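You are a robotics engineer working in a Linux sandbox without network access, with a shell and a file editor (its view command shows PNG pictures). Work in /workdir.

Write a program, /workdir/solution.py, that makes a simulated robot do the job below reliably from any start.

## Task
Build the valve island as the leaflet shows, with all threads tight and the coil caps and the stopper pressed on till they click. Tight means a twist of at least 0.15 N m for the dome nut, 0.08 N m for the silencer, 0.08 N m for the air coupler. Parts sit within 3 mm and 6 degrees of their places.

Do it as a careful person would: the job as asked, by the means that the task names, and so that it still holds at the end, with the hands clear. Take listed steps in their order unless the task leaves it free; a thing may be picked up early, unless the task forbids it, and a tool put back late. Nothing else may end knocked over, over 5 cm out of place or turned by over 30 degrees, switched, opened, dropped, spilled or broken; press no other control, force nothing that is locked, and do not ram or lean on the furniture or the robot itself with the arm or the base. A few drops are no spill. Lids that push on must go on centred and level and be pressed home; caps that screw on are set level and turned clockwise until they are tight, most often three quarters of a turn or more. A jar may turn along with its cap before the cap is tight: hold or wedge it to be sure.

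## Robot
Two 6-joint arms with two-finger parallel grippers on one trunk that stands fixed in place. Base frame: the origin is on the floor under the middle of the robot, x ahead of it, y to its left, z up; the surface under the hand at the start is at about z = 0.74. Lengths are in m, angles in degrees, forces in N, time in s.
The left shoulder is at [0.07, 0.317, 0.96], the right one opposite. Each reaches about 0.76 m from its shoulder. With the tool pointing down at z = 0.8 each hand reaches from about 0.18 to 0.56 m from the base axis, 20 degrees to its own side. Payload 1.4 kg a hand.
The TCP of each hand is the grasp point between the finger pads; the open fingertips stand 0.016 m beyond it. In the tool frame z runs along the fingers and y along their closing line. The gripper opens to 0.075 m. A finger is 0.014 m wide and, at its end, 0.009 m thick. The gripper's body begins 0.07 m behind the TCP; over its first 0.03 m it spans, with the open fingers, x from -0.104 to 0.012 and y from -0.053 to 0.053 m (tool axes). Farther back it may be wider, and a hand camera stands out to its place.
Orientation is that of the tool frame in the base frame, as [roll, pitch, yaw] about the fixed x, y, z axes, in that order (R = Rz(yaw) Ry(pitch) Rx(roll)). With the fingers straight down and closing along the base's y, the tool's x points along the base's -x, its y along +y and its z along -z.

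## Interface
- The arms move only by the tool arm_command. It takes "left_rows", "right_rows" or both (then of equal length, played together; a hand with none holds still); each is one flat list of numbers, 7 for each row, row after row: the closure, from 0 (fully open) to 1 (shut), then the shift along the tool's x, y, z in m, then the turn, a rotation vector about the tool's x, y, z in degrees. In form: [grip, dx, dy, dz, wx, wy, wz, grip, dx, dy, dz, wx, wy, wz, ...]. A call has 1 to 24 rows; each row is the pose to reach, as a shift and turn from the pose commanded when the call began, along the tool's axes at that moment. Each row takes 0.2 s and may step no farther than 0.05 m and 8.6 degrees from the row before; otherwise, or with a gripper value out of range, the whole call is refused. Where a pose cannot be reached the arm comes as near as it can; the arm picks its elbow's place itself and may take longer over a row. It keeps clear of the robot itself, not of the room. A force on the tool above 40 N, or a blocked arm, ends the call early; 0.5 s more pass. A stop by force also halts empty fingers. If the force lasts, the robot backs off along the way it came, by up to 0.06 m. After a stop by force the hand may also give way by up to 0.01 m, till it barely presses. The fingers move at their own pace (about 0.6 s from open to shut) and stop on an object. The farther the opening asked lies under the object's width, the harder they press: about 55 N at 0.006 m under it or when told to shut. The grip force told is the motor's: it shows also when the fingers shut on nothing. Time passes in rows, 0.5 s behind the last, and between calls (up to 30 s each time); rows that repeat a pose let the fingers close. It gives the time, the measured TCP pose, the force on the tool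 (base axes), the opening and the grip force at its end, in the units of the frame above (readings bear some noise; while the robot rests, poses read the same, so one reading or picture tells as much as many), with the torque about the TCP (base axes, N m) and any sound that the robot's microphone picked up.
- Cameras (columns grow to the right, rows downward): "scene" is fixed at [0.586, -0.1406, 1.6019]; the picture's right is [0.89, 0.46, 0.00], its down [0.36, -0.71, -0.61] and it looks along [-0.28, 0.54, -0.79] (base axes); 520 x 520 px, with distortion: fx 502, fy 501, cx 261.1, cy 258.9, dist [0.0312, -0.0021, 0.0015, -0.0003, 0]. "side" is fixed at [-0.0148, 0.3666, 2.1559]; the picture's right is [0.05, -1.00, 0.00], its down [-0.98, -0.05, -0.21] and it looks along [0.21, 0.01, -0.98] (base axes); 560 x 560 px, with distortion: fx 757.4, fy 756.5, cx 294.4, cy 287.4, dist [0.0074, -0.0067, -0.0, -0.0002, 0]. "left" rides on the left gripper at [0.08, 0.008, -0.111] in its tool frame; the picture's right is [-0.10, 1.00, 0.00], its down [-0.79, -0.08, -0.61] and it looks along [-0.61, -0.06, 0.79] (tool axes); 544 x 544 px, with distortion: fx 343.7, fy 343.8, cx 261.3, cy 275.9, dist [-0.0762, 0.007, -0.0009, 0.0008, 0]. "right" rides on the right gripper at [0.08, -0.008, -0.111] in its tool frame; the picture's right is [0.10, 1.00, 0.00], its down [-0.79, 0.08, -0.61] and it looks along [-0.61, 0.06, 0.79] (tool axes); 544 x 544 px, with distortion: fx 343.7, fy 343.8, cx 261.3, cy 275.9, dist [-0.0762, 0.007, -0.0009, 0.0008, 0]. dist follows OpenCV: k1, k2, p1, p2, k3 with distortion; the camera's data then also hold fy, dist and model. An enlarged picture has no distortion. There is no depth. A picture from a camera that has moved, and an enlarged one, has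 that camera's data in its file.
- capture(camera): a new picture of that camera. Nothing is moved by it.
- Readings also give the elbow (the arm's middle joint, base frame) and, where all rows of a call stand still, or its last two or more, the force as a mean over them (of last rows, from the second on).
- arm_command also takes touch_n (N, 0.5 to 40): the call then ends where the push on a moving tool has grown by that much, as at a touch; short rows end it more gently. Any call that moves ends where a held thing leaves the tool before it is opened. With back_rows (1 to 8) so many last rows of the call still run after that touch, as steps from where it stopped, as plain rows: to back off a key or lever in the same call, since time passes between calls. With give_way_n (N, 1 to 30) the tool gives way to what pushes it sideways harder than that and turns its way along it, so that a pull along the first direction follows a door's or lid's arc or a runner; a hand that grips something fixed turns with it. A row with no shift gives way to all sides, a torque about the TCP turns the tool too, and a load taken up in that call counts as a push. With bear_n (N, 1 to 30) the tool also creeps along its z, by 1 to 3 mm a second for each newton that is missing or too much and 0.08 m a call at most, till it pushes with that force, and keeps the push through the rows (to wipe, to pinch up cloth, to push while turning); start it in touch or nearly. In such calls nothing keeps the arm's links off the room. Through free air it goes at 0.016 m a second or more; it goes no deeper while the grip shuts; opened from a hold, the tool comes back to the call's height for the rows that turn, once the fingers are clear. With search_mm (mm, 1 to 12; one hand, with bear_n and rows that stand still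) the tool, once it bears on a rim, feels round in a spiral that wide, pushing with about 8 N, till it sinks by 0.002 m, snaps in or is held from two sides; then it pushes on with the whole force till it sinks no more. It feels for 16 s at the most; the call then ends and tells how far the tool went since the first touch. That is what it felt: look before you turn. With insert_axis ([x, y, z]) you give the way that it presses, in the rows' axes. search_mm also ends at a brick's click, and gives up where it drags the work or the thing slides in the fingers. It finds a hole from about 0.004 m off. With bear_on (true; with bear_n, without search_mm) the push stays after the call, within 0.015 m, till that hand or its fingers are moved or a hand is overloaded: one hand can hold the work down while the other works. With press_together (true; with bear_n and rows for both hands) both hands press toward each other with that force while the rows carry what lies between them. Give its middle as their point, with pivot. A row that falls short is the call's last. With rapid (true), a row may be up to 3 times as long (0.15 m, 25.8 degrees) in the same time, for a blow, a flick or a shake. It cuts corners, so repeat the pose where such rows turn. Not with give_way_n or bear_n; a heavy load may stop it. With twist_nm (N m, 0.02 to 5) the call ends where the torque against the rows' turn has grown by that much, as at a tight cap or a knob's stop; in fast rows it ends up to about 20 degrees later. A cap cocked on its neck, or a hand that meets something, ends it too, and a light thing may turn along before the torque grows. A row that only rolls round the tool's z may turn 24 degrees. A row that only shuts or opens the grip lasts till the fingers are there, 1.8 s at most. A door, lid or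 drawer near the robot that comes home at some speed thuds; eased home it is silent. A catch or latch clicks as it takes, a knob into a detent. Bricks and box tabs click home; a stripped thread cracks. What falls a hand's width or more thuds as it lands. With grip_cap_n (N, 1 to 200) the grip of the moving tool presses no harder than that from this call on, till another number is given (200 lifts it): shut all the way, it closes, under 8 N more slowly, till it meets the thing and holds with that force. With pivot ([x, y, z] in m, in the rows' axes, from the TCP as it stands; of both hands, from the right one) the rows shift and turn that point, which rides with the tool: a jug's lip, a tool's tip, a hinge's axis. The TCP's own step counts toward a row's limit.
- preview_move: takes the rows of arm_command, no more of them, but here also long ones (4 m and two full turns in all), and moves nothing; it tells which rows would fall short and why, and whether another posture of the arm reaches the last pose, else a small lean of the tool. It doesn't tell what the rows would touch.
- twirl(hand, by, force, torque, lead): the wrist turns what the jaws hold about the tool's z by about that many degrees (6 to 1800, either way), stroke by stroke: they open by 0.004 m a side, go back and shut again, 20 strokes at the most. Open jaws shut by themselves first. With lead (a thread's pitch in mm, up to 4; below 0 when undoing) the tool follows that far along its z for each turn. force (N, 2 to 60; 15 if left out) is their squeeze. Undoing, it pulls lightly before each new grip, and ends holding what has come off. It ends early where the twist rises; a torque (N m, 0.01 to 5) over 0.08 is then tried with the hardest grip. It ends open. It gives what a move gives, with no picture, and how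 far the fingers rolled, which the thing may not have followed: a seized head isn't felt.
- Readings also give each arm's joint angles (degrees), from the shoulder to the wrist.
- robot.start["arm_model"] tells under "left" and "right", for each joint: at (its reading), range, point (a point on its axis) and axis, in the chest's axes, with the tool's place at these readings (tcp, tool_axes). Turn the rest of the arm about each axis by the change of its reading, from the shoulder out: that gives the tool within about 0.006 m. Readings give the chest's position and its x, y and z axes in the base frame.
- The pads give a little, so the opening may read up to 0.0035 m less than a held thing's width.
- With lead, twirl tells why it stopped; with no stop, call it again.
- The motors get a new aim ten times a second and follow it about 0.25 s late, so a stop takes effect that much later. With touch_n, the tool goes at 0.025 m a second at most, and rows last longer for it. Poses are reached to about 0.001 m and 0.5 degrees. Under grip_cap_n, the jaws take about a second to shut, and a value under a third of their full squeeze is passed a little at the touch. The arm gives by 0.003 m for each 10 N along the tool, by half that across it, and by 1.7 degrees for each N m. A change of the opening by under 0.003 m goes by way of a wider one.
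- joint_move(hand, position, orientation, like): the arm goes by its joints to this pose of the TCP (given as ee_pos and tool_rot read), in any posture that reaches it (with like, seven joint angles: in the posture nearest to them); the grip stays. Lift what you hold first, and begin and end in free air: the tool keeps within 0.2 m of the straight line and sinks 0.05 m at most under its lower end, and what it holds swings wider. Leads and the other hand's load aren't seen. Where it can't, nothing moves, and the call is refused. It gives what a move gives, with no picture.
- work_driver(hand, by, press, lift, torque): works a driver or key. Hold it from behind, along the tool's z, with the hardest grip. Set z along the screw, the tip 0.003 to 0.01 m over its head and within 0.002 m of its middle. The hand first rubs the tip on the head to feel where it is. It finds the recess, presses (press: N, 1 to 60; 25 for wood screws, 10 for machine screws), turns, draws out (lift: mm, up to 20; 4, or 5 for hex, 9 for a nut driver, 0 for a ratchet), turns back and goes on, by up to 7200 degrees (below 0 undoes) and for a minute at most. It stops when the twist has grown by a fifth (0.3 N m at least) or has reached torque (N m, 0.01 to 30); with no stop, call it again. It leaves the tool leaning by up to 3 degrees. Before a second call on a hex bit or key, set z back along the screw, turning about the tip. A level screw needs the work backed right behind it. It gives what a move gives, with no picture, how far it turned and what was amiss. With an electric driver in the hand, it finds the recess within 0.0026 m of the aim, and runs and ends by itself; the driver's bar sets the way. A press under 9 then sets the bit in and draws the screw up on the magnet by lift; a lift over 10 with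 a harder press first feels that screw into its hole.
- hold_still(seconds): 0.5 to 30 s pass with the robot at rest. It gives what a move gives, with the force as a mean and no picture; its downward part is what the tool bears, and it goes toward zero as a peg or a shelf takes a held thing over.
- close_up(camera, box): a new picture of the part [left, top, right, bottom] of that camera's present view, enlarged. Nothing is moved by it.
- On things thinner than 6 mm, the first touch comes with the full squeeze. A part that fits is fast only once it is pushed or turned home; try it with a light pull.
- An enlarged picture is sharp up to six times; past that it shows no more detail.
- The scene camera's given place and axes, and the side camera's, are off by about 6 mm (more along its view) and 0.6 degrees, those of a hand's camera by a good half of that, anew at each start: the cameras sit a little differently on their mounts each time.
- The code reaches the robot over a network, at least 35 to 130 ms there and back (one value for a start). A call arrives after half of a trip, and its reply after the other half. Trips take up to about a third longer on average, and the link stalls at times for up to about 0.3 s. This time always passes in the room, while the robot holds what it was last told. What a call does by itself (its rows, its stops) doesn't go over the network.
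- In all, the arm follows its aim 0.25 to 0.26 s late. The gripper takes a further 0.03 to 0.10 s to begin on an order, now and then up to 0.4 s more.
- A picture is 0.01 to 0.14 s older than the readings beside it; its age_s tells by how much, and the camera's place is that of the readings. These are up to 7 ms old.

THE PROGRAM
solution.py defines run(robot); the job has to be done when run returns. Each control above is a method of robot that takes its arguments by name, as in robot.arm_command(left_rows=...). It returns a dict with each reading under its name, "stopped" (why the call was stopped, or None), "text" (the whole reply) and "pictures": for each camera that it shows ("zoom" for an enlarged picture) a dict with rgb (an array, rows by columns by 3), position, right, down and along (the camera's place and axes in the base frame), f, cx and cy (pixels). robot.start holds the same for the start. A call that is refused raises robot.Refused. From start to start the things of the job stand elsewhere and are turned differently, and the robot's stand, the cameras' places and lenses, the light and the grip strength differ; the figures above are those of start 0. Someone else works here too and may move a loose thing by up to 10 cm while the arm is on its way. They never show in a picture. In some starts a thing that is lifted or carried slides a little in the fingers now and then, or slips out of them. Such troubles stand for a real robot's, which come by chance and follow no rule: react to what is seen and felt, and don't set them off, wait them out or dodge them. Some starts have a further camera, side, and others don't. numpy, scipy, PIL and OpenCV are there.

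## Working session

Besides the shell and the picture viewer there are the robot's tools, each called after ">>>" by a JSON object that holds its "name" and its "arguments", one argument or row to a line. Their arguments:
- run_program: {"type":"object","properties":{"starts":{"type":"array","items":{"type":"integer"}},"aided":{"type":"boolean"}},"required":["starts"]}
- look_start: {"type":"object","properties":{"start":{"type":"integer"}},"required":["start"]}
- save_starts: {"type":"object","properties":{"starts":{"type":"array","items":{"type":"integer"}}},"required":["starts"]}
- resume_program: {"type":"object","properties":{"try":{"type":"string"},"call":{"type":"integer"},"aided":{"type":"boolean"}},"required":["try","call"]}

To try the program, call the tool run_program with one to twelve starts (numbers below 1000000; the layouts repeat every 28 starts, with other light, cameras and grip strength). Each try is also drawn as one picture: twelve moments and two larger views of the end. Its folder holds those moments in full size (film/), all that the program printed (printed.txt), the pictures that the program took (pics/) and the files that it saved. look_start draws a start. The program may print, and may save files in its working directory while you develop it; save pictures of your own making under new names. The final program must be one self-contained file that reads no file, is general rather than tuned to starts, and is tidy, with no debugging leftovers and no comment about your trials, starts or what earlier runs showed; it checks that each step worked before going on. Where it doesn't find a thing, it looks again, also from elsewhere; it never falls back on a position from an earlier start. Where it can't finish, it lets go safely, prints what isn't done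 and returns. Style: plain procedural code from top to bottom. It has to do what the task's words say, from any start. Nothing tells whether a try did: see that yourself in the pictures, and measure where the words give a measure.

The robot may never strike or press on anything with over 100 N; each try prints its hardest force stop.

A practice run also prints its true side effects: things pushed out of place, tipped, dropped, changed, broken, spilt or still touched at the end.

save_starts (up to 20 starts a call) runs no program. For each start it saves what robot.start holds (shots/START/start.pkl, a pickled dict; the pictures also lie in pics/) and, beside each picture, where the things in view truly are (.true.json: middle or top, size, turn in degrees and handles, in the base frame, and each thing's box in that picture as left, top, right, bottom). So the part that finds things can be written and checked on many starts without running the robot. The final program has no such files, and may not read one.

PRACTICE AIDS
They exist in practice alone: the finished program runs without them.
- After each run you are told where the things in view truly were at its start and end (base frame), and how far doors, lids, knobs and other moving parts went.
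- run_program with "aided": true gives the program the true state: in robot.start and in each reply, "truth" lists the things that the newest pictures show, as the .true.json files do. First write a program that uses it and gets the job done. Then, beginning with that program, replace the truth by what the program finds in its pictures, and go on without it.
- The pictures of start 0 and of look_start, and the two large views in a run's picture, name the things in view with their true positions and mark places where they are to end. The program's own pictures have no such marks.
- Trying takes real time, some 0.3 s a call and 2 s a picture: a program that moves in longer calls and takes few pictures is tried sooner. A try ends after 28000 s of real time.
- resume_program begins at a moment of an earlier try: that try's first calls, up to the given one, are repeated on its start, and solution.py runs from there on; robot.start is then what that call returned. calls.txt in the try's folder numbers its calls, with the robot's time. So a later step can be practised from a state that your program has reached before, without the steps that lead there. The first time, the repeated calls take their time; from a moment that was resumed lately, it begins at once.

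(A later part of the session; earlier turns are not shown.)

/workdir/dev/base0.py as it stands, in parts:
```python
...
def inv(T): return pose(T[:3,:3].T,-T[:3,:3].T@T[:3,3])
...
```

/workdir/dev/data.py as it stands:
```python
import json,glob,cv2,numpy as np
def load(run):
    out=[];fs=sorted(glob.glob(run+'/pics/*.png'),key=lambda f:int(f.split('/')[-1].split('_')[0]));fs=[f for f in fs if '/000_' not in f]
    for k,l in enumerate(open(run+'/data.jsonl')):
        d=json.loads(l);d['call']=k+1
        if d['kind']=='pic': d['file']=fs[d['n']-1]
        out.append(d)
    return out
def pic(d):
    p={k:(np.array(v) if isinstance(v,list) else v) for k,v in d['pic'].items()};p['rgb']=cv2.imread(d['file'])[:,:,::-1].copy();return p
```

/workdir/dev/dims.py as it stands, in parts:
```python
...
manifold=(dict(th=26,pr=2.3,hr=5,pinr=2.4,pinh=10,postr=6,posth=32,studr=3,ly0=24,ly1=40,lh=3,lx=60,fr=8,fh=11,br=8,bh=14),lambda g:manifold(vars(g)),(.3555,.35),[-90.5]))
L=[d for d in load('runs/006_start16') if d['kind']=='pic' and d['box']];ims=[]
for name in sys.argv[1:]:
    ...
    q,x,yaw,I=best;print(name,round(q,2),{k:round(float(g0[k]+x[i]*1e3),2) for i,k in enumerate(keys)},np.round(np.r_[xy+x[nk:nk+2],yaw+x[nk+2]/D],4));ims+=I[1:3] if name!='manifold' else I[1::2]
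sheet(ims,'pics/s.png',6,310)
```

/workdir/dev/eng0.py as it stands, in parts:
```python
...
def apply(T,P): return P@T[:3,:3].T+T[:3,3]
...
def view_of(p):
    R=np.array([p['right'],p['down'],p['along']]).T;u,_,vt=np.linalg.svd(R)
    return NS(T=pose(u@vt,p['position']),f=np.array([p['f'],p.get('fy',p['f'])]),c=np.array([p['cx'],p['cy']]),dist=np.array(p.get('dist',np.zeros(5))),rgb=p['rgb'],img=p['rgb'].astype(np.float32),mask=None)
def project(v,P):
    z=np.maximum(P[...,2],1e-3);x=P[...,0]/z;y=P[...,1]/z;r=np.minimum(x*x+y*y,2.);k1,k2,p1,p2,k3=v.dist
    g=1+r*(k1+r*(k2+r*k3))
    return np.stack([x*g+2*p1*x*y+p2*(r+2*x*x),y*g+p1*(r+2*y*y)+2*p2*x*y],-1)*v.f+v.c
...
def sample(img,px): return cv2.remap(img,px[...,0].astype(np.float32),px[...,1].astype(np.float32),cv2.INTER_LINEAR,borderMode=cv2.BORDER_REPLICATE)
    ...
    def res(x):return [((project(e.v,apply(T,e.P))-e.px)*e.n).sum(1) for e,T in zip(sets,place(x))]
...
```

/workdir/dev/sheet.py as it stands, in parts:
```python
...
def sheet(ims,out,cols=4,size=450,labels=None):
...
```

View /workdir/pics/s.png

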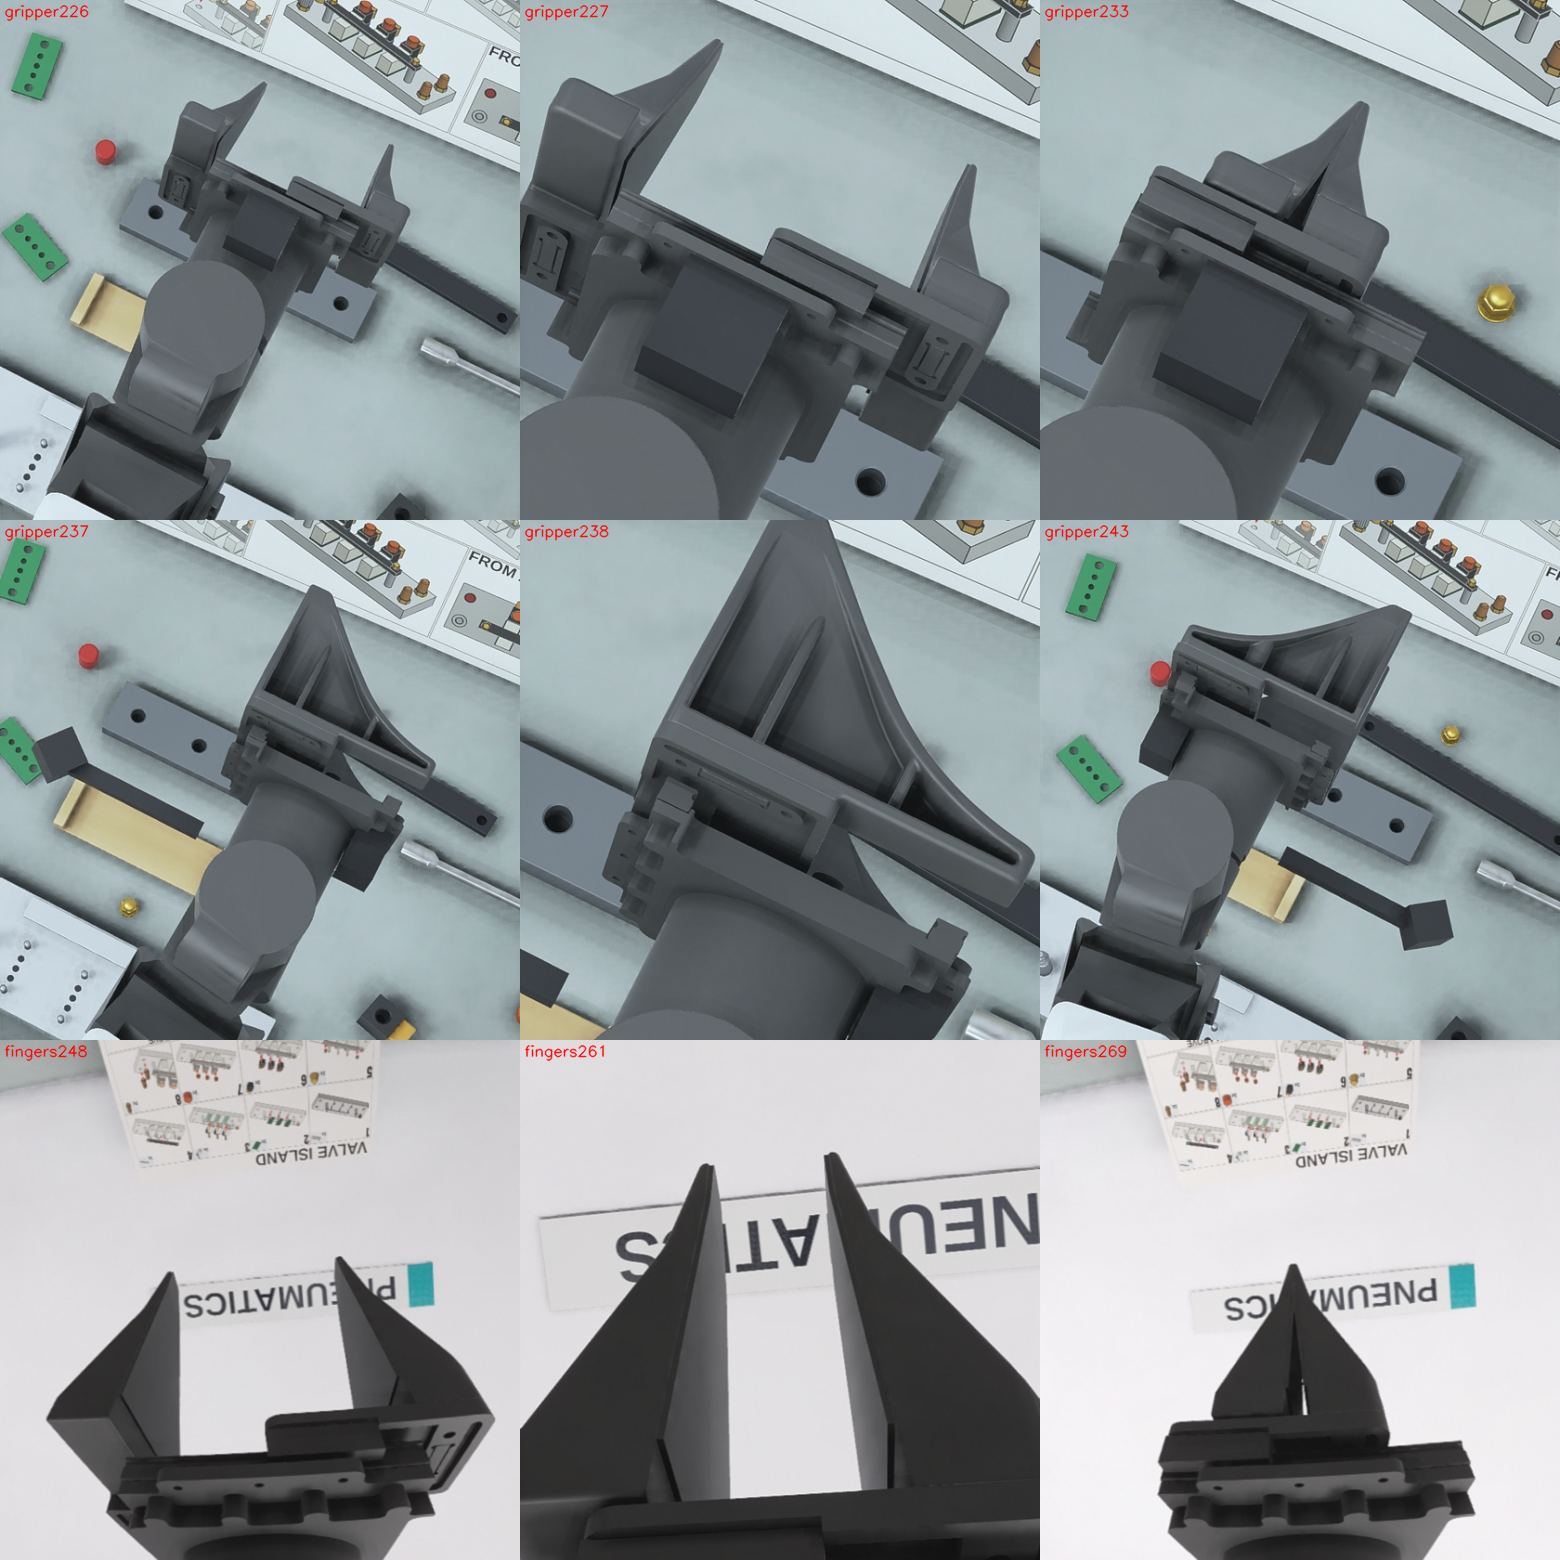

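```bash
cd /workdir; export OMP_NUM_THREADS=1; python3 - <<'EOF'
s=open('dev/dims.py').read()
s=s.replace("    XX","            for e in E: e.score[(e.lb[:,0]==0)&(e.la[:,1]>=2)&(e.lb[:,1]>=2)&(name=='nut')]=0\n            def res(x):\n                S")
s=s.replace("sheet(ims,'pics/s.png',6,310)","sheet(ims,'pics/d_'+sys.argv[1]+'.png',6,310)")
open('dev/dims.py','w').write(s)
EOF
python3 dev/dims.py coupler silencer stopper nut coil cap > /tmp/a.txt & python3 dev/dims.py valve gasket bar rest1 rest2 holder manifold; wait; cat /tmp/a.txt
rm -f pics/s.png; python3 - <<'EOF'
import sys,cv2,numpy as np;sys.path.insert(0,'dev')
from data import *;from eng0 import *;from base0 import *
L=[d for d in load('runs/006_start16') if d['kind']=='pic']
A=[d for d in L if d['name']=='gripper'];out=[]
for i,ax,val,rng in((6,1,.0375,(-.125,.11)),(0,0,0,(-.09,.09)),(4,0,0,(-.06,.06))):
    d=A[i];v=view_of(pic(d));Tt=np.array(d['Tt']);k=3300
    eye=apply(inv(Tt),v.T[None,:3,3])[0];print(eye)
    us=np.arange(*rng,1/k);zs=np.arange(.03,-.15,-1/k);U,Z=np.meshgrid(us,zs);P=np.stack([U,U*0+val*np.sign(eye[1]),Z] if ax==1 else [U*0,U,Z],-1)
    im=sample(v.rgb[:,:,::-1].copy(),project(v,apply(inv(v.T)@Tt,P)));im=cv2.convertScaleAbs(im,alpha=1.4)
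    for u in np.arange(-.12,.12,.02):
        for z in np.arange(-.14,.03,.02):
            p=(int((u-rng[0])*k),int((.03-z)*k));cv2.drawMarker(im,p,(0,0,255),0,6)
            if abs(z-.02)<1e-6:cv2.putText(im,f'{u*1e3:.0f}',(p[0]-8,12),0,.4,(0,0,255),1)
            if abs(u+.04)<1e-6:cv2.putText(im,f'{z*1e3:.0f}',(2,p[1]+4),0,.4,(0,0,255),1)
    out.append(im)
cv2.imwrite('pics/s.png',np.hstack(out))
EOF
```

```text
valve 0.66 {'w': 10.88, 'l': 24.07, 'h': 30.3, 'bw': 10.71, 'y1': 49.83, 'bh': 11.77, 'sy': 37.22, 'sr': 4.34, 'sh': 46.71} [  0.48   0.55 109.58]
gasket 0.77 {'w': 12.04, 'l': 24.05, 'h': 2.88, 'r': 2.94, 's': 2.17, 'd': 18.07} [  0.49   0.47 156.25]
bar 0.79 {'l': 89.72, 'w': 8.04, 'h': 7.15, 'd': 80.89, 'r': 3.35} [ 0.61  0.22 85.3 ]
rest1 0.69 {'l': 64.23, 'w': 20.16, 'h': 3.45, 'a': 56.58, 'b': 64.31, 'H': 11.44} [ 0.48  0.36 90.11]
rest2 0.56 {'l': 60.64, 'w': 25.61, 'h': 4.02, 'a': 52.72, 'b': 60.64, 'H': 4.18, 'm': 4.02} [ 0.37  0.6  90.12]
holder 0.79 {'l': 96.55, 'w': 20.35, 'h': 14.44, 'd': 25.57, 'e': 76.6, 'r': 5.01} [ 0.56  0.33 90.43]
manifold 0.69 {'th': 25.68, 'pr': 2.43, 'hr': 5.18, 'pinr': 2.43, 'pinh': 10.56, 'postr': 5.95, 'posth': 31.44, 'studr': 2.83, 'ly0': 24.07, 'ly1': 40.16, 'lh': 2.45, 'lx': 59.49, 'fr': 7.92, 'fh': 11.49, 'br': 7.96, 'bh': 13.35} [  0.36   0.35 -90.07]
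coupler 0.5 {'tr': 4.55, 'z1': 5.52, 'af': 17.13, 'z2': 14.75, 'nr': 8.67, 'z3': 17.59, 'sr': 10.88, 'z4': 41.09, 'hr': 5.03} [ 0.27  0.42 31.36]
silencer 0.63 {'tr': 4.35, 'z1': 5.74, 'af': 16.82, 'z2': 14.88, 'r0': 8.01, 'r1': 6.83, 'z3': 35.45, 'r2': 5.1, 'z4': 37.49} [ 0.28  0.27 69.81]
stopper 0.72 {'tr': 3.88, 'z1': 10.46, 'r': 7.48, 'z2': 25.61} [0.58 0.46 0.  ]
nut 0.52 {'fr': 6.98, 'z1': 1.07, 'af': 9.9, 'z2': 9.37, 'r': 4.82, 'z3': 13.05} [ 0.43  0.34 27.91]
coil 0.55 {'w': 10.88, 'y0': -12.31, 'y1': 11.88, 'h': 25.71, 'aw': 9.46, 'y2': 23.72, 'a0': 4.68, 'a1': 22.3, 'hr': 4.86} [ 0.36  0.15 71.07]
cap 0.7 {'r': 8.93, 'h': 11.84, 'r1': 8.99, 'h1': 11.86} [ 0.36  0.07 -2.21]
[-0.0501118   1.01625705 -0.42881444]
[-1.02298724 -0.04645709 -0.46275848]
[-1.02271497 -0.04368495 -0.44884181]
```

View /workdir/pics/s.png

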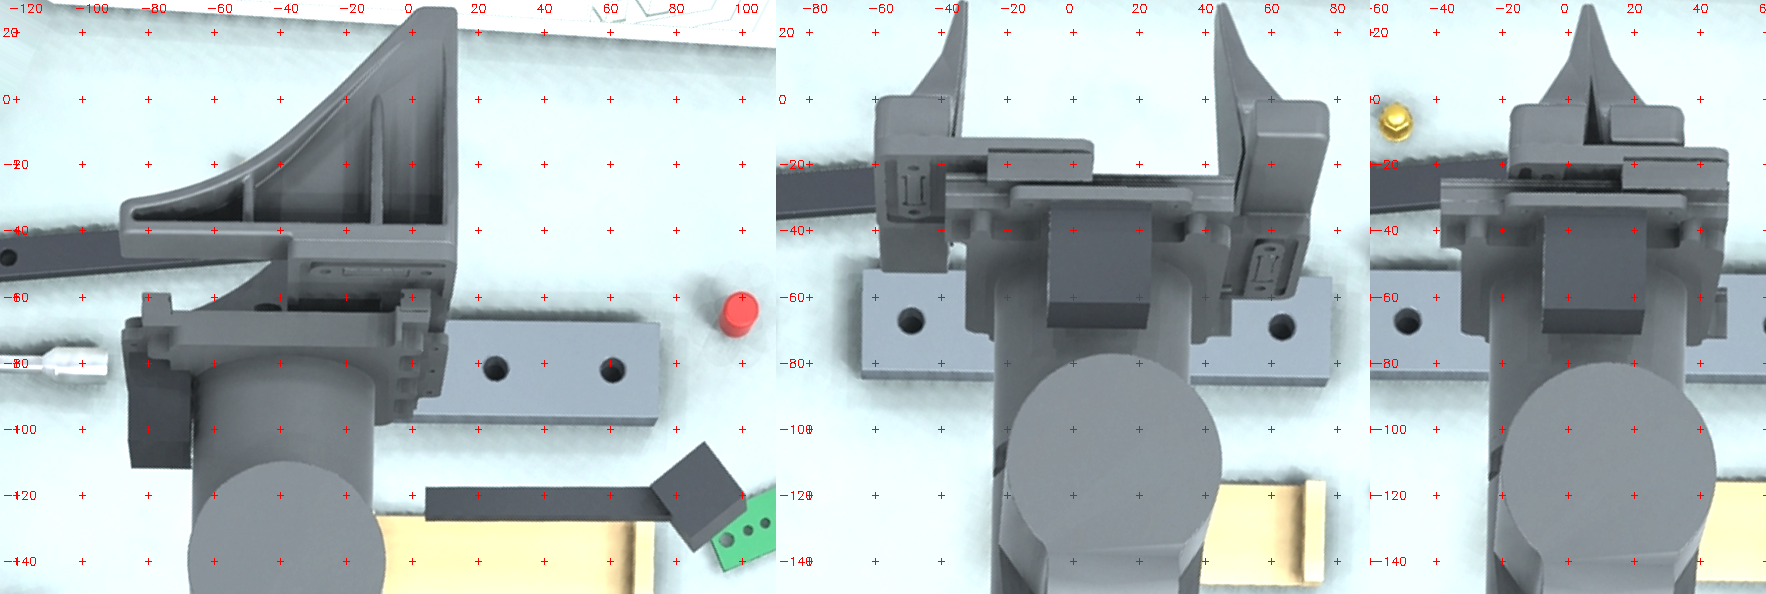

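```bash
cd /workdir; ls; wc -l dev/*.py; ls runs shots | head -60
```

```text
dev
pics
runs
shots
solution.py
src
start0
   66 dev/base0.py
   36 dev/cal1.py
   46 dev/cal2.py
   23 dev/cal3.py
   15 dev/cal4.py
   10 dev/data.py
   55 dev/dims.py
  123 dev/eng0.py
   23 dev/exp1.py
   47 dev/exp2.py
   11 dev/kin0.py
   16 dev/sheet.py
  471 total
runs:
003_start0
004_start16
004_start18
004_start20
004_start7
005_start16
005_start19
005_start3
006_start16

shots:
0
1
10
11
12
13
14
15
16
17
18
19
2
20
21
22
23
24
25
26
27
3
4
5
6
7
8
9
```

```bash
cd /workdir/dev; cat base0.py; cat eng0.py
```

```text
import numpy as np, json, time
from scipy.spatial.transform import Rotation as Rot
D=np.pi/180
SIDE={'left':1,'right':-1}
LO=np.array([-140,-88,2,-88,-88,-118])*D; HI=np.array([140,118,175,88,88,118])*D
def rx(a): c,s=np.cos(a),np.sin(a); return np.array([[1,0,0],[0,c,-s],[0,s,c]])
def ry(a): c,s=np.cos(a),np.sin(a); return np.array([[c,0,s],[0,1,0],[-s,0,c]])
def rz(a): c,s=np.cos(a),np.sin(a); return np.array([[c,-s,0],[s,c,0],[0,0,1]])
def pose(R=np.eye(3),p=(0,0,0)):
    T=np.eye(4);T[:3,:3]=R;T[:3,3]=p;return T
def inv(T): return pose(T[:3,:3].T,-T[:3,:3].T@T[:3,3])
FL=np.diag([-1.,1,-1])
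def fk(h,a):
    R0=rz(a[0]);R1=R0@ry(a[1]);R2=R1@ry(a[2]-np.pi/2);R3=R2@ry(a[3]-np.pi/2);R5=R3@rx(a[4])@rz(a[5])
    p=np.array([.06,.3*SIDE[h],.96])+R0@[.02,0,0]+R1@[0,0,.264]+R2@[.245,0,.06]+R3@[0,0,-.0741]+R5@[-.044,0,-.1662]
    return pose(R5@FL,p)
def ik(h,T,margin=0.):
    R=T[:3,:3]@FL;w=T[:3,3]-R@[-.044,0,-.1662]-[.06,.3*SIDE[h],.96]
    a0=np.arctan2(w[1],w[0]);M=rz(-a0)@R
    pit=np.arctan2(M[0,2],M[2,2]);a4=-np.arcsin(M[1,2]);a5=np.arctan2(M[1,0],M[1,1])
    r=np.hypot(w[0],w[1])-.02+.0741*np.sin(pit);z=w[2]+.0741*np.cos(pit)
    l1,l2=.264,np.hypot(.245,.06);c=(r*r+z*z-l1*l1-l2*l2)/(2*l1*l2)
    if abs(c)>1:return None
    e=np.arccos(c);a1=np.arctan2(r,z)-np.arctan2(l2*np.sin(e),l1+l2*np.cos(e));a2=e+np.arctan2(.06,.245)
    a=np.array([a0,a1,a2,pit+np.pi-a1-a2,a4,a5])
    return a if (a>LO+margin).all() and (a<HI-margin).all() else None
def joints(r,h):
    q=np.array(r[h+'_joint angles'])*D;s=SIDE[h]
    return np.array([-s*q[0],q[1],q[3],q[4],s*(q[5]-np.pi/2),s*q[6]])
def read_pose(r,h): return pose(Rot.from_euler('xyz',r[h+'_tool_rot'],degrees=True).as_matrix(),r[h+'_ee_pos'])
def down(p,yaw=0,tilt=0,lean=0): return pose(rz(yaw*D)@ry(-tilt*D)@rx(lean*D)@FL,p)
class Rig:
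    def __init__(s,robot):
        s.robot=robot;s.r=robot.start;s.aim={h:fk(h,joints(s.r,h)) for h in SIDE};s.grip={h:0 for h in SIDE};s.n=0
        s.f=open('log.txt','w',buffering=1);s.j=open('data.jsonl','w',buffering=1)
    def log(s,*a): print(*a,file=s.f)
    def rec(s,kind,**k):
        d={kk:v for kk,v in s.r.items() if kk not in('pictures','text','arm_model','truth')};d.update(k);d['kind']=kind
        s.j.write(json.dumps(d,default=lambda x:np.asarray(x).tolist())+'\n')
    def play(s,h,Ts,grip=None,**kw):
        if grip is not None:s.grip[h]=grip
        for i in range(0,len(Ts),24):
            rows=[]
            for T in Ts[i:i+24]:
                d=inv(s.aim[h])@T;rows+=[s.grip[h],*d[:3,3],*Rot.from_matrix(d[:3,:3]).as_rotvec(degrees=True)]
            s.r=s.robot.arm_command(**{h+'_rows':[float(x) for x in rows]},**kw)
            s.aim[h]=T if not s.r['stopped'] else fk(h,joints(s.r,h))
            s.rec('move',hand=h,aim=s.aim[h])
            if s.r['stopped']: s.log('stopped',s.r['stopped']);break
        return s.r
    def jpath(s,h,a,b):
        n=1
        while True:
            Ts=[fk(h,a+(b-a)*k/n) for k in range(n+1)]
            if all(np.linalg.norm(A[:3,3]-B[:3,3])<.045 and Rot.from_matrix(A[:3,:3].T@B[:3,:3]).magnitude()<8*D for A,B in zip(Ts,Ts[1:])):return Ts[1:]
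            n+=1
    def jgo(s,h,T,hold=0,**kw):
        a=ik(h,s.aim[h],-1);b=ik(h,T)
        return s.play(h,s.jpath(h,a,b)+[T]*hold,**kw)
    def jmove(s,h,T):
        s.r=s.robot.joint_move(hand=h,position=T[:3,3].tolist(),orientation=Rot.from_matrix(T[:3,:3]).as_euler('xyz',degrees=True).tolist())
        s.aim[h]=T;s.rec('jmove',hand=h,aim=T);return s.r
    def shot(s,cam,box=None,**k):
        r=s.robot.capture(camera=cam) if box is None else s.robot.close_up(camera=cam,box=[float(x) for x in box])
        s.n+=1;p=list(r['pictures'].values())[0]
        s.rec('pic',n=s.n,cam=cam,box=box,pic={a:b for a,b in p.items() if a!='rgb'},**k);return p
import numpy as np, cv2
from types import SimpleNamespace as NS
from base0 import rx,ry,rz,pose,inv,D,Rot
MM=1e-3;FIX=[0]
def shift(x): return pose(cv2.Rodrigues(np.array(x[3:6],float))[0],x[:3])
def apply(T,P): return P@T[:3,:3].T+T[:3,3]
def solid(lower,upper,z0,z1,stuff,holes=(),round_=None):
    a=np.c_[lower,np.full(len(lower),z0)]*MM;b=np.c_[upper,np.full(len(upper),z1)]*MM
    n=np.cross(np.roll(a,-1,0)-a,b-a);n/=np.linalg.norm(n,axis=1)[:,None]
    n=np.vstack([[0,0,1],[0,0,-1],n]);off=np.r_[z1*MM,-z0*MM,(n[2:]*a).sum(1)]
    pts=np.vstack([a,b]);mid=pts.mean(0)
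    return NS(a=a,b=b,n=n,off=off,z0=z0*MM,z1=z1*MM,stuff=stuff,holes=np.array(holes,float).reshape(-1,4)*MM,round=round_,mid=mid,rad=np.linalg.norm(pts-mid,axis=1).max())
def block(x0,x1,y0,y1,z0,z1,stuff,holes=()):
    p=np.array([[x0,y0],[x1,y0],[x1,y1],[x0,y1]],float);return solid(p,p,z0,z1,stuff,holes)
def ring(n,ph=0.): t=ph+np.arange(n)*2*np.pi/n;return np.c_[np.cos(t),np.sin(t)]
def cone(x,y,r0,r1,z0,z1,stuff,holes=()):
    return solid([x,y]+ring(20)*r0*1.006,[x,y]+ring(20)*r1*1.006,z0,z1,stuff,holes,np.array([x,y,r0,r1])*MM)
def hexagon(af,z0,z1,stuff,ph=0.): p=ring(6,ph)*af/np.sqrt(3);return solid(p,p,z0,z1,stuff)
def cast(bodies,rays):
    """bodies: (part->camera, solids); rays unit, camera frame"""
    N=len(rays);depth=np.full(N,np.inf);label=np.full((N,3),-1)
    for i,(T,solids) in enumerate(bodies):
        o=-T[:3,:3].T@T[:3,3];dirs=rays@T[:3,:3]
        for j,s in enumerate(solids):
            c=s.mid-o;k=np.flatnonzero(dirs@c>np.sqrt(max(c@c-s.rad**2,0))) if c@c>s.rad**2 else np.arange(N)
            if not len(k):continue
            d=dirs[k];nd=d@s.n.T;t=(s.off-s.n@o)/np.where(nd==0,1e-12,nd)
            tin=np.where(nd<0,t,-np.inf);face=tin.argmax(1);near=tin.max(1)
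            hit=(near<np.where(nd>=0,t,np.inf).min(1))&(near>0)&(near<depth[k])
            if s.round is not None: face=np.minimum(face,2)
            for m,(x,y,r,z) in enumerate(s.holes):
                top=o[:2]+d[:,:2]*t[:,:1]-[x,y];low=o[:2]+d[:,:2]*t[:,1:2]-[x,y]
                a=(top**2).sum(1)<r*r;b=((low**2).sum(1)<r*r)&(z<=s.z0)
                face=np.where((a&(face==0))|(b&(face==1)),50+m,face);hit&=~(a&b)
            k=k[hit];depth[k]=near[hit];label[k]=np.c_[np.full(len(k),i),np.full(len(k),j),face[hit]]
    return depth,label
def outline(s,eye,step):
    P=[];T=[]
    def line(a,b):
        n=FIX[0] or max(int(np.linalg.norm(b-a)/step),1);P.append(a+(b-a)*((np.arange(n)+.5)/n)[:,None]);T.append(np.tile(b-a,(n,1)))
    def circle(x,y,r,z):
        c=ring(FIX[0]*3 or max(int(2*np.pi*r/step),10));P.append(np.c_[[x,y]+r*c,np.full(len(c),z)]);T.append(np.c_[-c[:,1],c[:,0],0*c[:,0]])
    if s.round is None:
        for k in range(len(s.a)): line(s.a[k-1],s.a[k]);line(s.b[k-1],s.b[k]);line(s.a[k],s.b[k])
    else:
        x,y,r0,r1=s.round;circle(x,y,r0,s.z0);circle(x,y,r1,s.z1)
        c=(r0+(r1-r0)*(eye[2]-s.z0)/(s.z1-s.z0))/np.hypot(eye[0]-x,eye[1]-y)
        c=np.clip(c,-.999,.999)
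        if 1:
            for t in np.arctan2(eye[1]-y,eye[0]-x)+np.array([-1,1])*np.arccos(c):
                line(np.array([x+r0*np.cos(t),y+r0*np.sin(t),s.z0]),np.array([x+r1*np.cos(t),y+r1*np.sin(t),s.z1]))
    for x,y,r,z in s.holes:
        circle(x,y,r,s.z1)
        if z<=s.z0:circle(x,y,r,s.z0)
    P=np.vstack(P);T=np.vstack(T);return P,T/np.linalg.norm(T,axis=1)[:,None]
def view_of(p):
    R=np.array([p['right'],p['down'],p['along']]).T;u,_,vt=np.linalg.svd(R)
    return NS(T=pose(u@vt,p['position']),f=np.array([p['f'],p.get('fy',p['f'])]),c=np.array([p['cx'],p['cy']]),dist=np.array(p.get('dist',np.zeros(5))),rgb=p['rgb'],img=p['rgb'].astype(np.float32),mask=None)
def project(v,P):
    z=np.maximum(P[...,2],1e-3);x=P[...,0]/z;y=P[...,1]/z;r=np.minimum(x*x+y*y,2.);k1,k2,p1,p2,k3=v.dist
    g=1+r*(k1+r*(k2+r*k3))
    return np.stack([x*g+2*p1*x*y+p2*(r+2*x*x),y*g+p1*(r+2*y*y)+2*p2*x*y],-1)*v.f+v.c
def rays_of(v,px):
    q=cv2.undistortPoints(((np.asarray(px,float).reshape(-1,2)-v.c)/v.f).reshape(-1,1,2),np.eye(3),v.dist).reshape(-1,2)
    q=np.c_[q,np.ones(len(q))];return q/np.linalg.norm(q,axis=1)[:,None]
def sample(img,px): return cv2.remap(img,px[...,0].astype(np.float32),px[...,1].astype(np.float32),cv2.INTER_LINEAR,borderMode=cv2.BORDER_REPLICATE)
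def edges(v,T,solids,others=(),gap=4.,side=1.2):
    eye=inv(T)[:3,3];out=[]
    for j,s in enumerate(solids):
        P,t=outline(s,eye,gap*np.linalg.norm(eye-s.mid)/v.f[0]);out.append((P,t,np.full(len(P),j)))
    P,t,own=[np.concatenate(x) for x in zip(*out)]
    C=apply(T,P);px=project(v,C);h,w=v.rgb.shape[:2]
    ok=(C[:,2]>.02)&(px>2).all(1)&(px<[w-3,h-3]).all(1)
    if v.mask is not None: ok&=v.mask[np.clip(px[:,1],0,h-1).astype(int),np.clip(px[:,0],0,w-1).astype(int)]==0
    P,t,own,C,px=P[ok],t[ok],own[ok],C[ok],px[ok];idx=np.flatnonzero(ok)
    if not len(P):return None
    d=project(v,apply(T,P+1e-4*t))-px;n=np.c_[-d[:,1],d[:,0]]/(np.linalg.norm(d,axis=1)[:,None]+1e-12)
    side=np.maximum(side,2.5e-4*v.f[0]/C[:,2])[:,None]
    dep,lab=cast([(T,solids),*others],rays_of(v,np.vstack([px-n*side,px+n*side])));N=len(P)
    dist=np.linalg.norm(C,axis=1);la,lb=lab[:N],lab[N:]
    mine=lambda l:(l[:,0]==0)&(l[:,1]==own)
    ok=(la!=lb).any(1)&(mine(la)|mine(lb))&(mine(la)|(dep[:N]>dist-.002))&(mine(lb)|(dep[N:]>dist-.002))&(np.minimum(dep[:N],dep[N:])>dist-.002-.5*np.array([0 if s.round is None else s.round[2] for s in solids])[own])
    flip=~mine(la)|(mine(lb)&(la[:,2]>lb[:,2]));n[flip]*=-1
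    la,lb=np.where(flip[:,None],lb,la),np.where(flip[:,None],la,lb)
    return NS(v=v,P=P[ok],px=px[ok],n=n[ok],la=la[ok],lb=lb[ok],solids=solids,idx=idx[ok],eye=eye)
def profiles(e,reach,w=1.):
    s=np.arange(-reach-2*w,reach+2*w+.01,w/2);t=np.c_[e.n[:,1],-e.n[:,0]]
    base=e.px[:,None]+s[None,:,None]*e.n[:,None]
    I=sum(sample(e.v.img,base+k*w*t[:,None]) for k in(-1,0,1))/3
    g=I[:,6:-2]-I[:,2:-6];e.s=s[4:-4];m=np.linalg.norm(g,axis=2)/(I[:,4:-4].mean(2)*.25+30)
    hole=e.lb[:,2]>=50
    m=np.where(hole[:,None],m*(g.sum(2)<0),m)
    peak=np.zeros(m.shape,bool);peak[:,1:-1]=(m[:,1:-1]>m[:,:-2])&(m[:,1:-1]>=m[:,2:])
    sub=np.zeros(m.shape);sub[:,1:-1]=.5*(m[:,:-2]-m[:,2:])/np.minimum(m[:,:-2]-2*m[:,1:-1]+m[:,2:],-1e-6)
    e.at=e.s+np.clip(sub,-.5,.5)*w/2;e.score=peak*m*m/(m*m+.3**2)*np.sqrt(np.minimum(m,2)/2);e.wt=np.where(hole,2.,1.)
    return e
def fit(sets,place,x,prior,sigmas,x0=None):
    x=np.array(x,float);x0=np.zeros(len(x)) if x0 is None else x0
    def res(x):return [((project(e.v,apply(T,e.P))-e.px)*e.n).sum(1) for e,T in zip(sets,place(x))]
    for k,sg in enumerate(sigmas):
        r=res(x)
        if k%3==0:J=np.stack([(np.concatenate(res(x+1e-5*d))-np.concatenate(r))/1e-5 for d in np.eye(len(x))],1)
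        E=[];W=[];Q=[]
        for e,ri in zip(sets,r):
            d=e.at-ri[:,None];w=e.score*np.exp(-.5*(d/sg)**2);t=w.sum(1)
            E.append((w*d).sum(1)/(t+1e-9));W.append(e.wt*t/(t+.15));Q.append(t/(t+.15))
        E,W=np.concatenate(E),np.concatenate(W)/max(sg,.7)**2
        H=J.T@(J*W[:,None]);x+=np.linalg.solve(H+prior,J.T@(W*E)-prior@(x-x0))
    return x,H,np.concatenate(Q).mean(),np.sqrt((W*E*E).sum()/W.sum())
def draw(v,e,im=None,k=1,col=(0,0,255)):
    if im is None: im=cv2.resize(v.rgb[:,:,::-1],None,fx=k,fy=k,interpolation=cv2.INTER_CUBIC)
    if e is not None:
        for p in e.px: cv2.circle(im,tuple(int(round(((x+.5)*k-.5)*16)) for x in p),10,col,-1,cv2.LINE_AA,4)
    return im
def manifold(g=None):
    g=g or dict(th=26,pr=2.45,hr=5,pinr=2.45,pinh=11,postr=6,posth=32,studr=2.9,ly0=24,ly1=40,lh=3,lx=60,fr=8,fh=11,br=8,bh=14)
    th=g['th']
    holes=[(x,y,g['pr'],th-1) for x in(-46,0,46) for y in(-20,-12,-4)]+[(x,y,g['hr'],th-10) for x,y in((118,22),(118,-22),(-118,-22))]
    S=[block(-135,135,-42,42,0,th,'alu',holes),block(-g['lx'],g['lx'],g['ly0'],g['ly1'],th,th+g['lh'],'alu')]
    S+=[cone(x,y,g['pinr'],g['pinr'],th,th+g['pinh'],'steel') for x in(-46,0,46) for y in(-30,6)]
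    for x in(-80,80):S+=[cone(x,-12,g['postr'],g['postr'],th,th+g['posth'],'steel'),cone(x,-12,g['studr'],g['studr'],th+g['posth'],72,'steel')]
    S+=[cone(-118,22,g['fr'],g['fr'],th,th+g['fh'],'brass'),cone(-118,22,g['br'],g['br'],th+g['fh'],th+g['bh'],'blue',[(-118,22,4,th)])]
    return S
```

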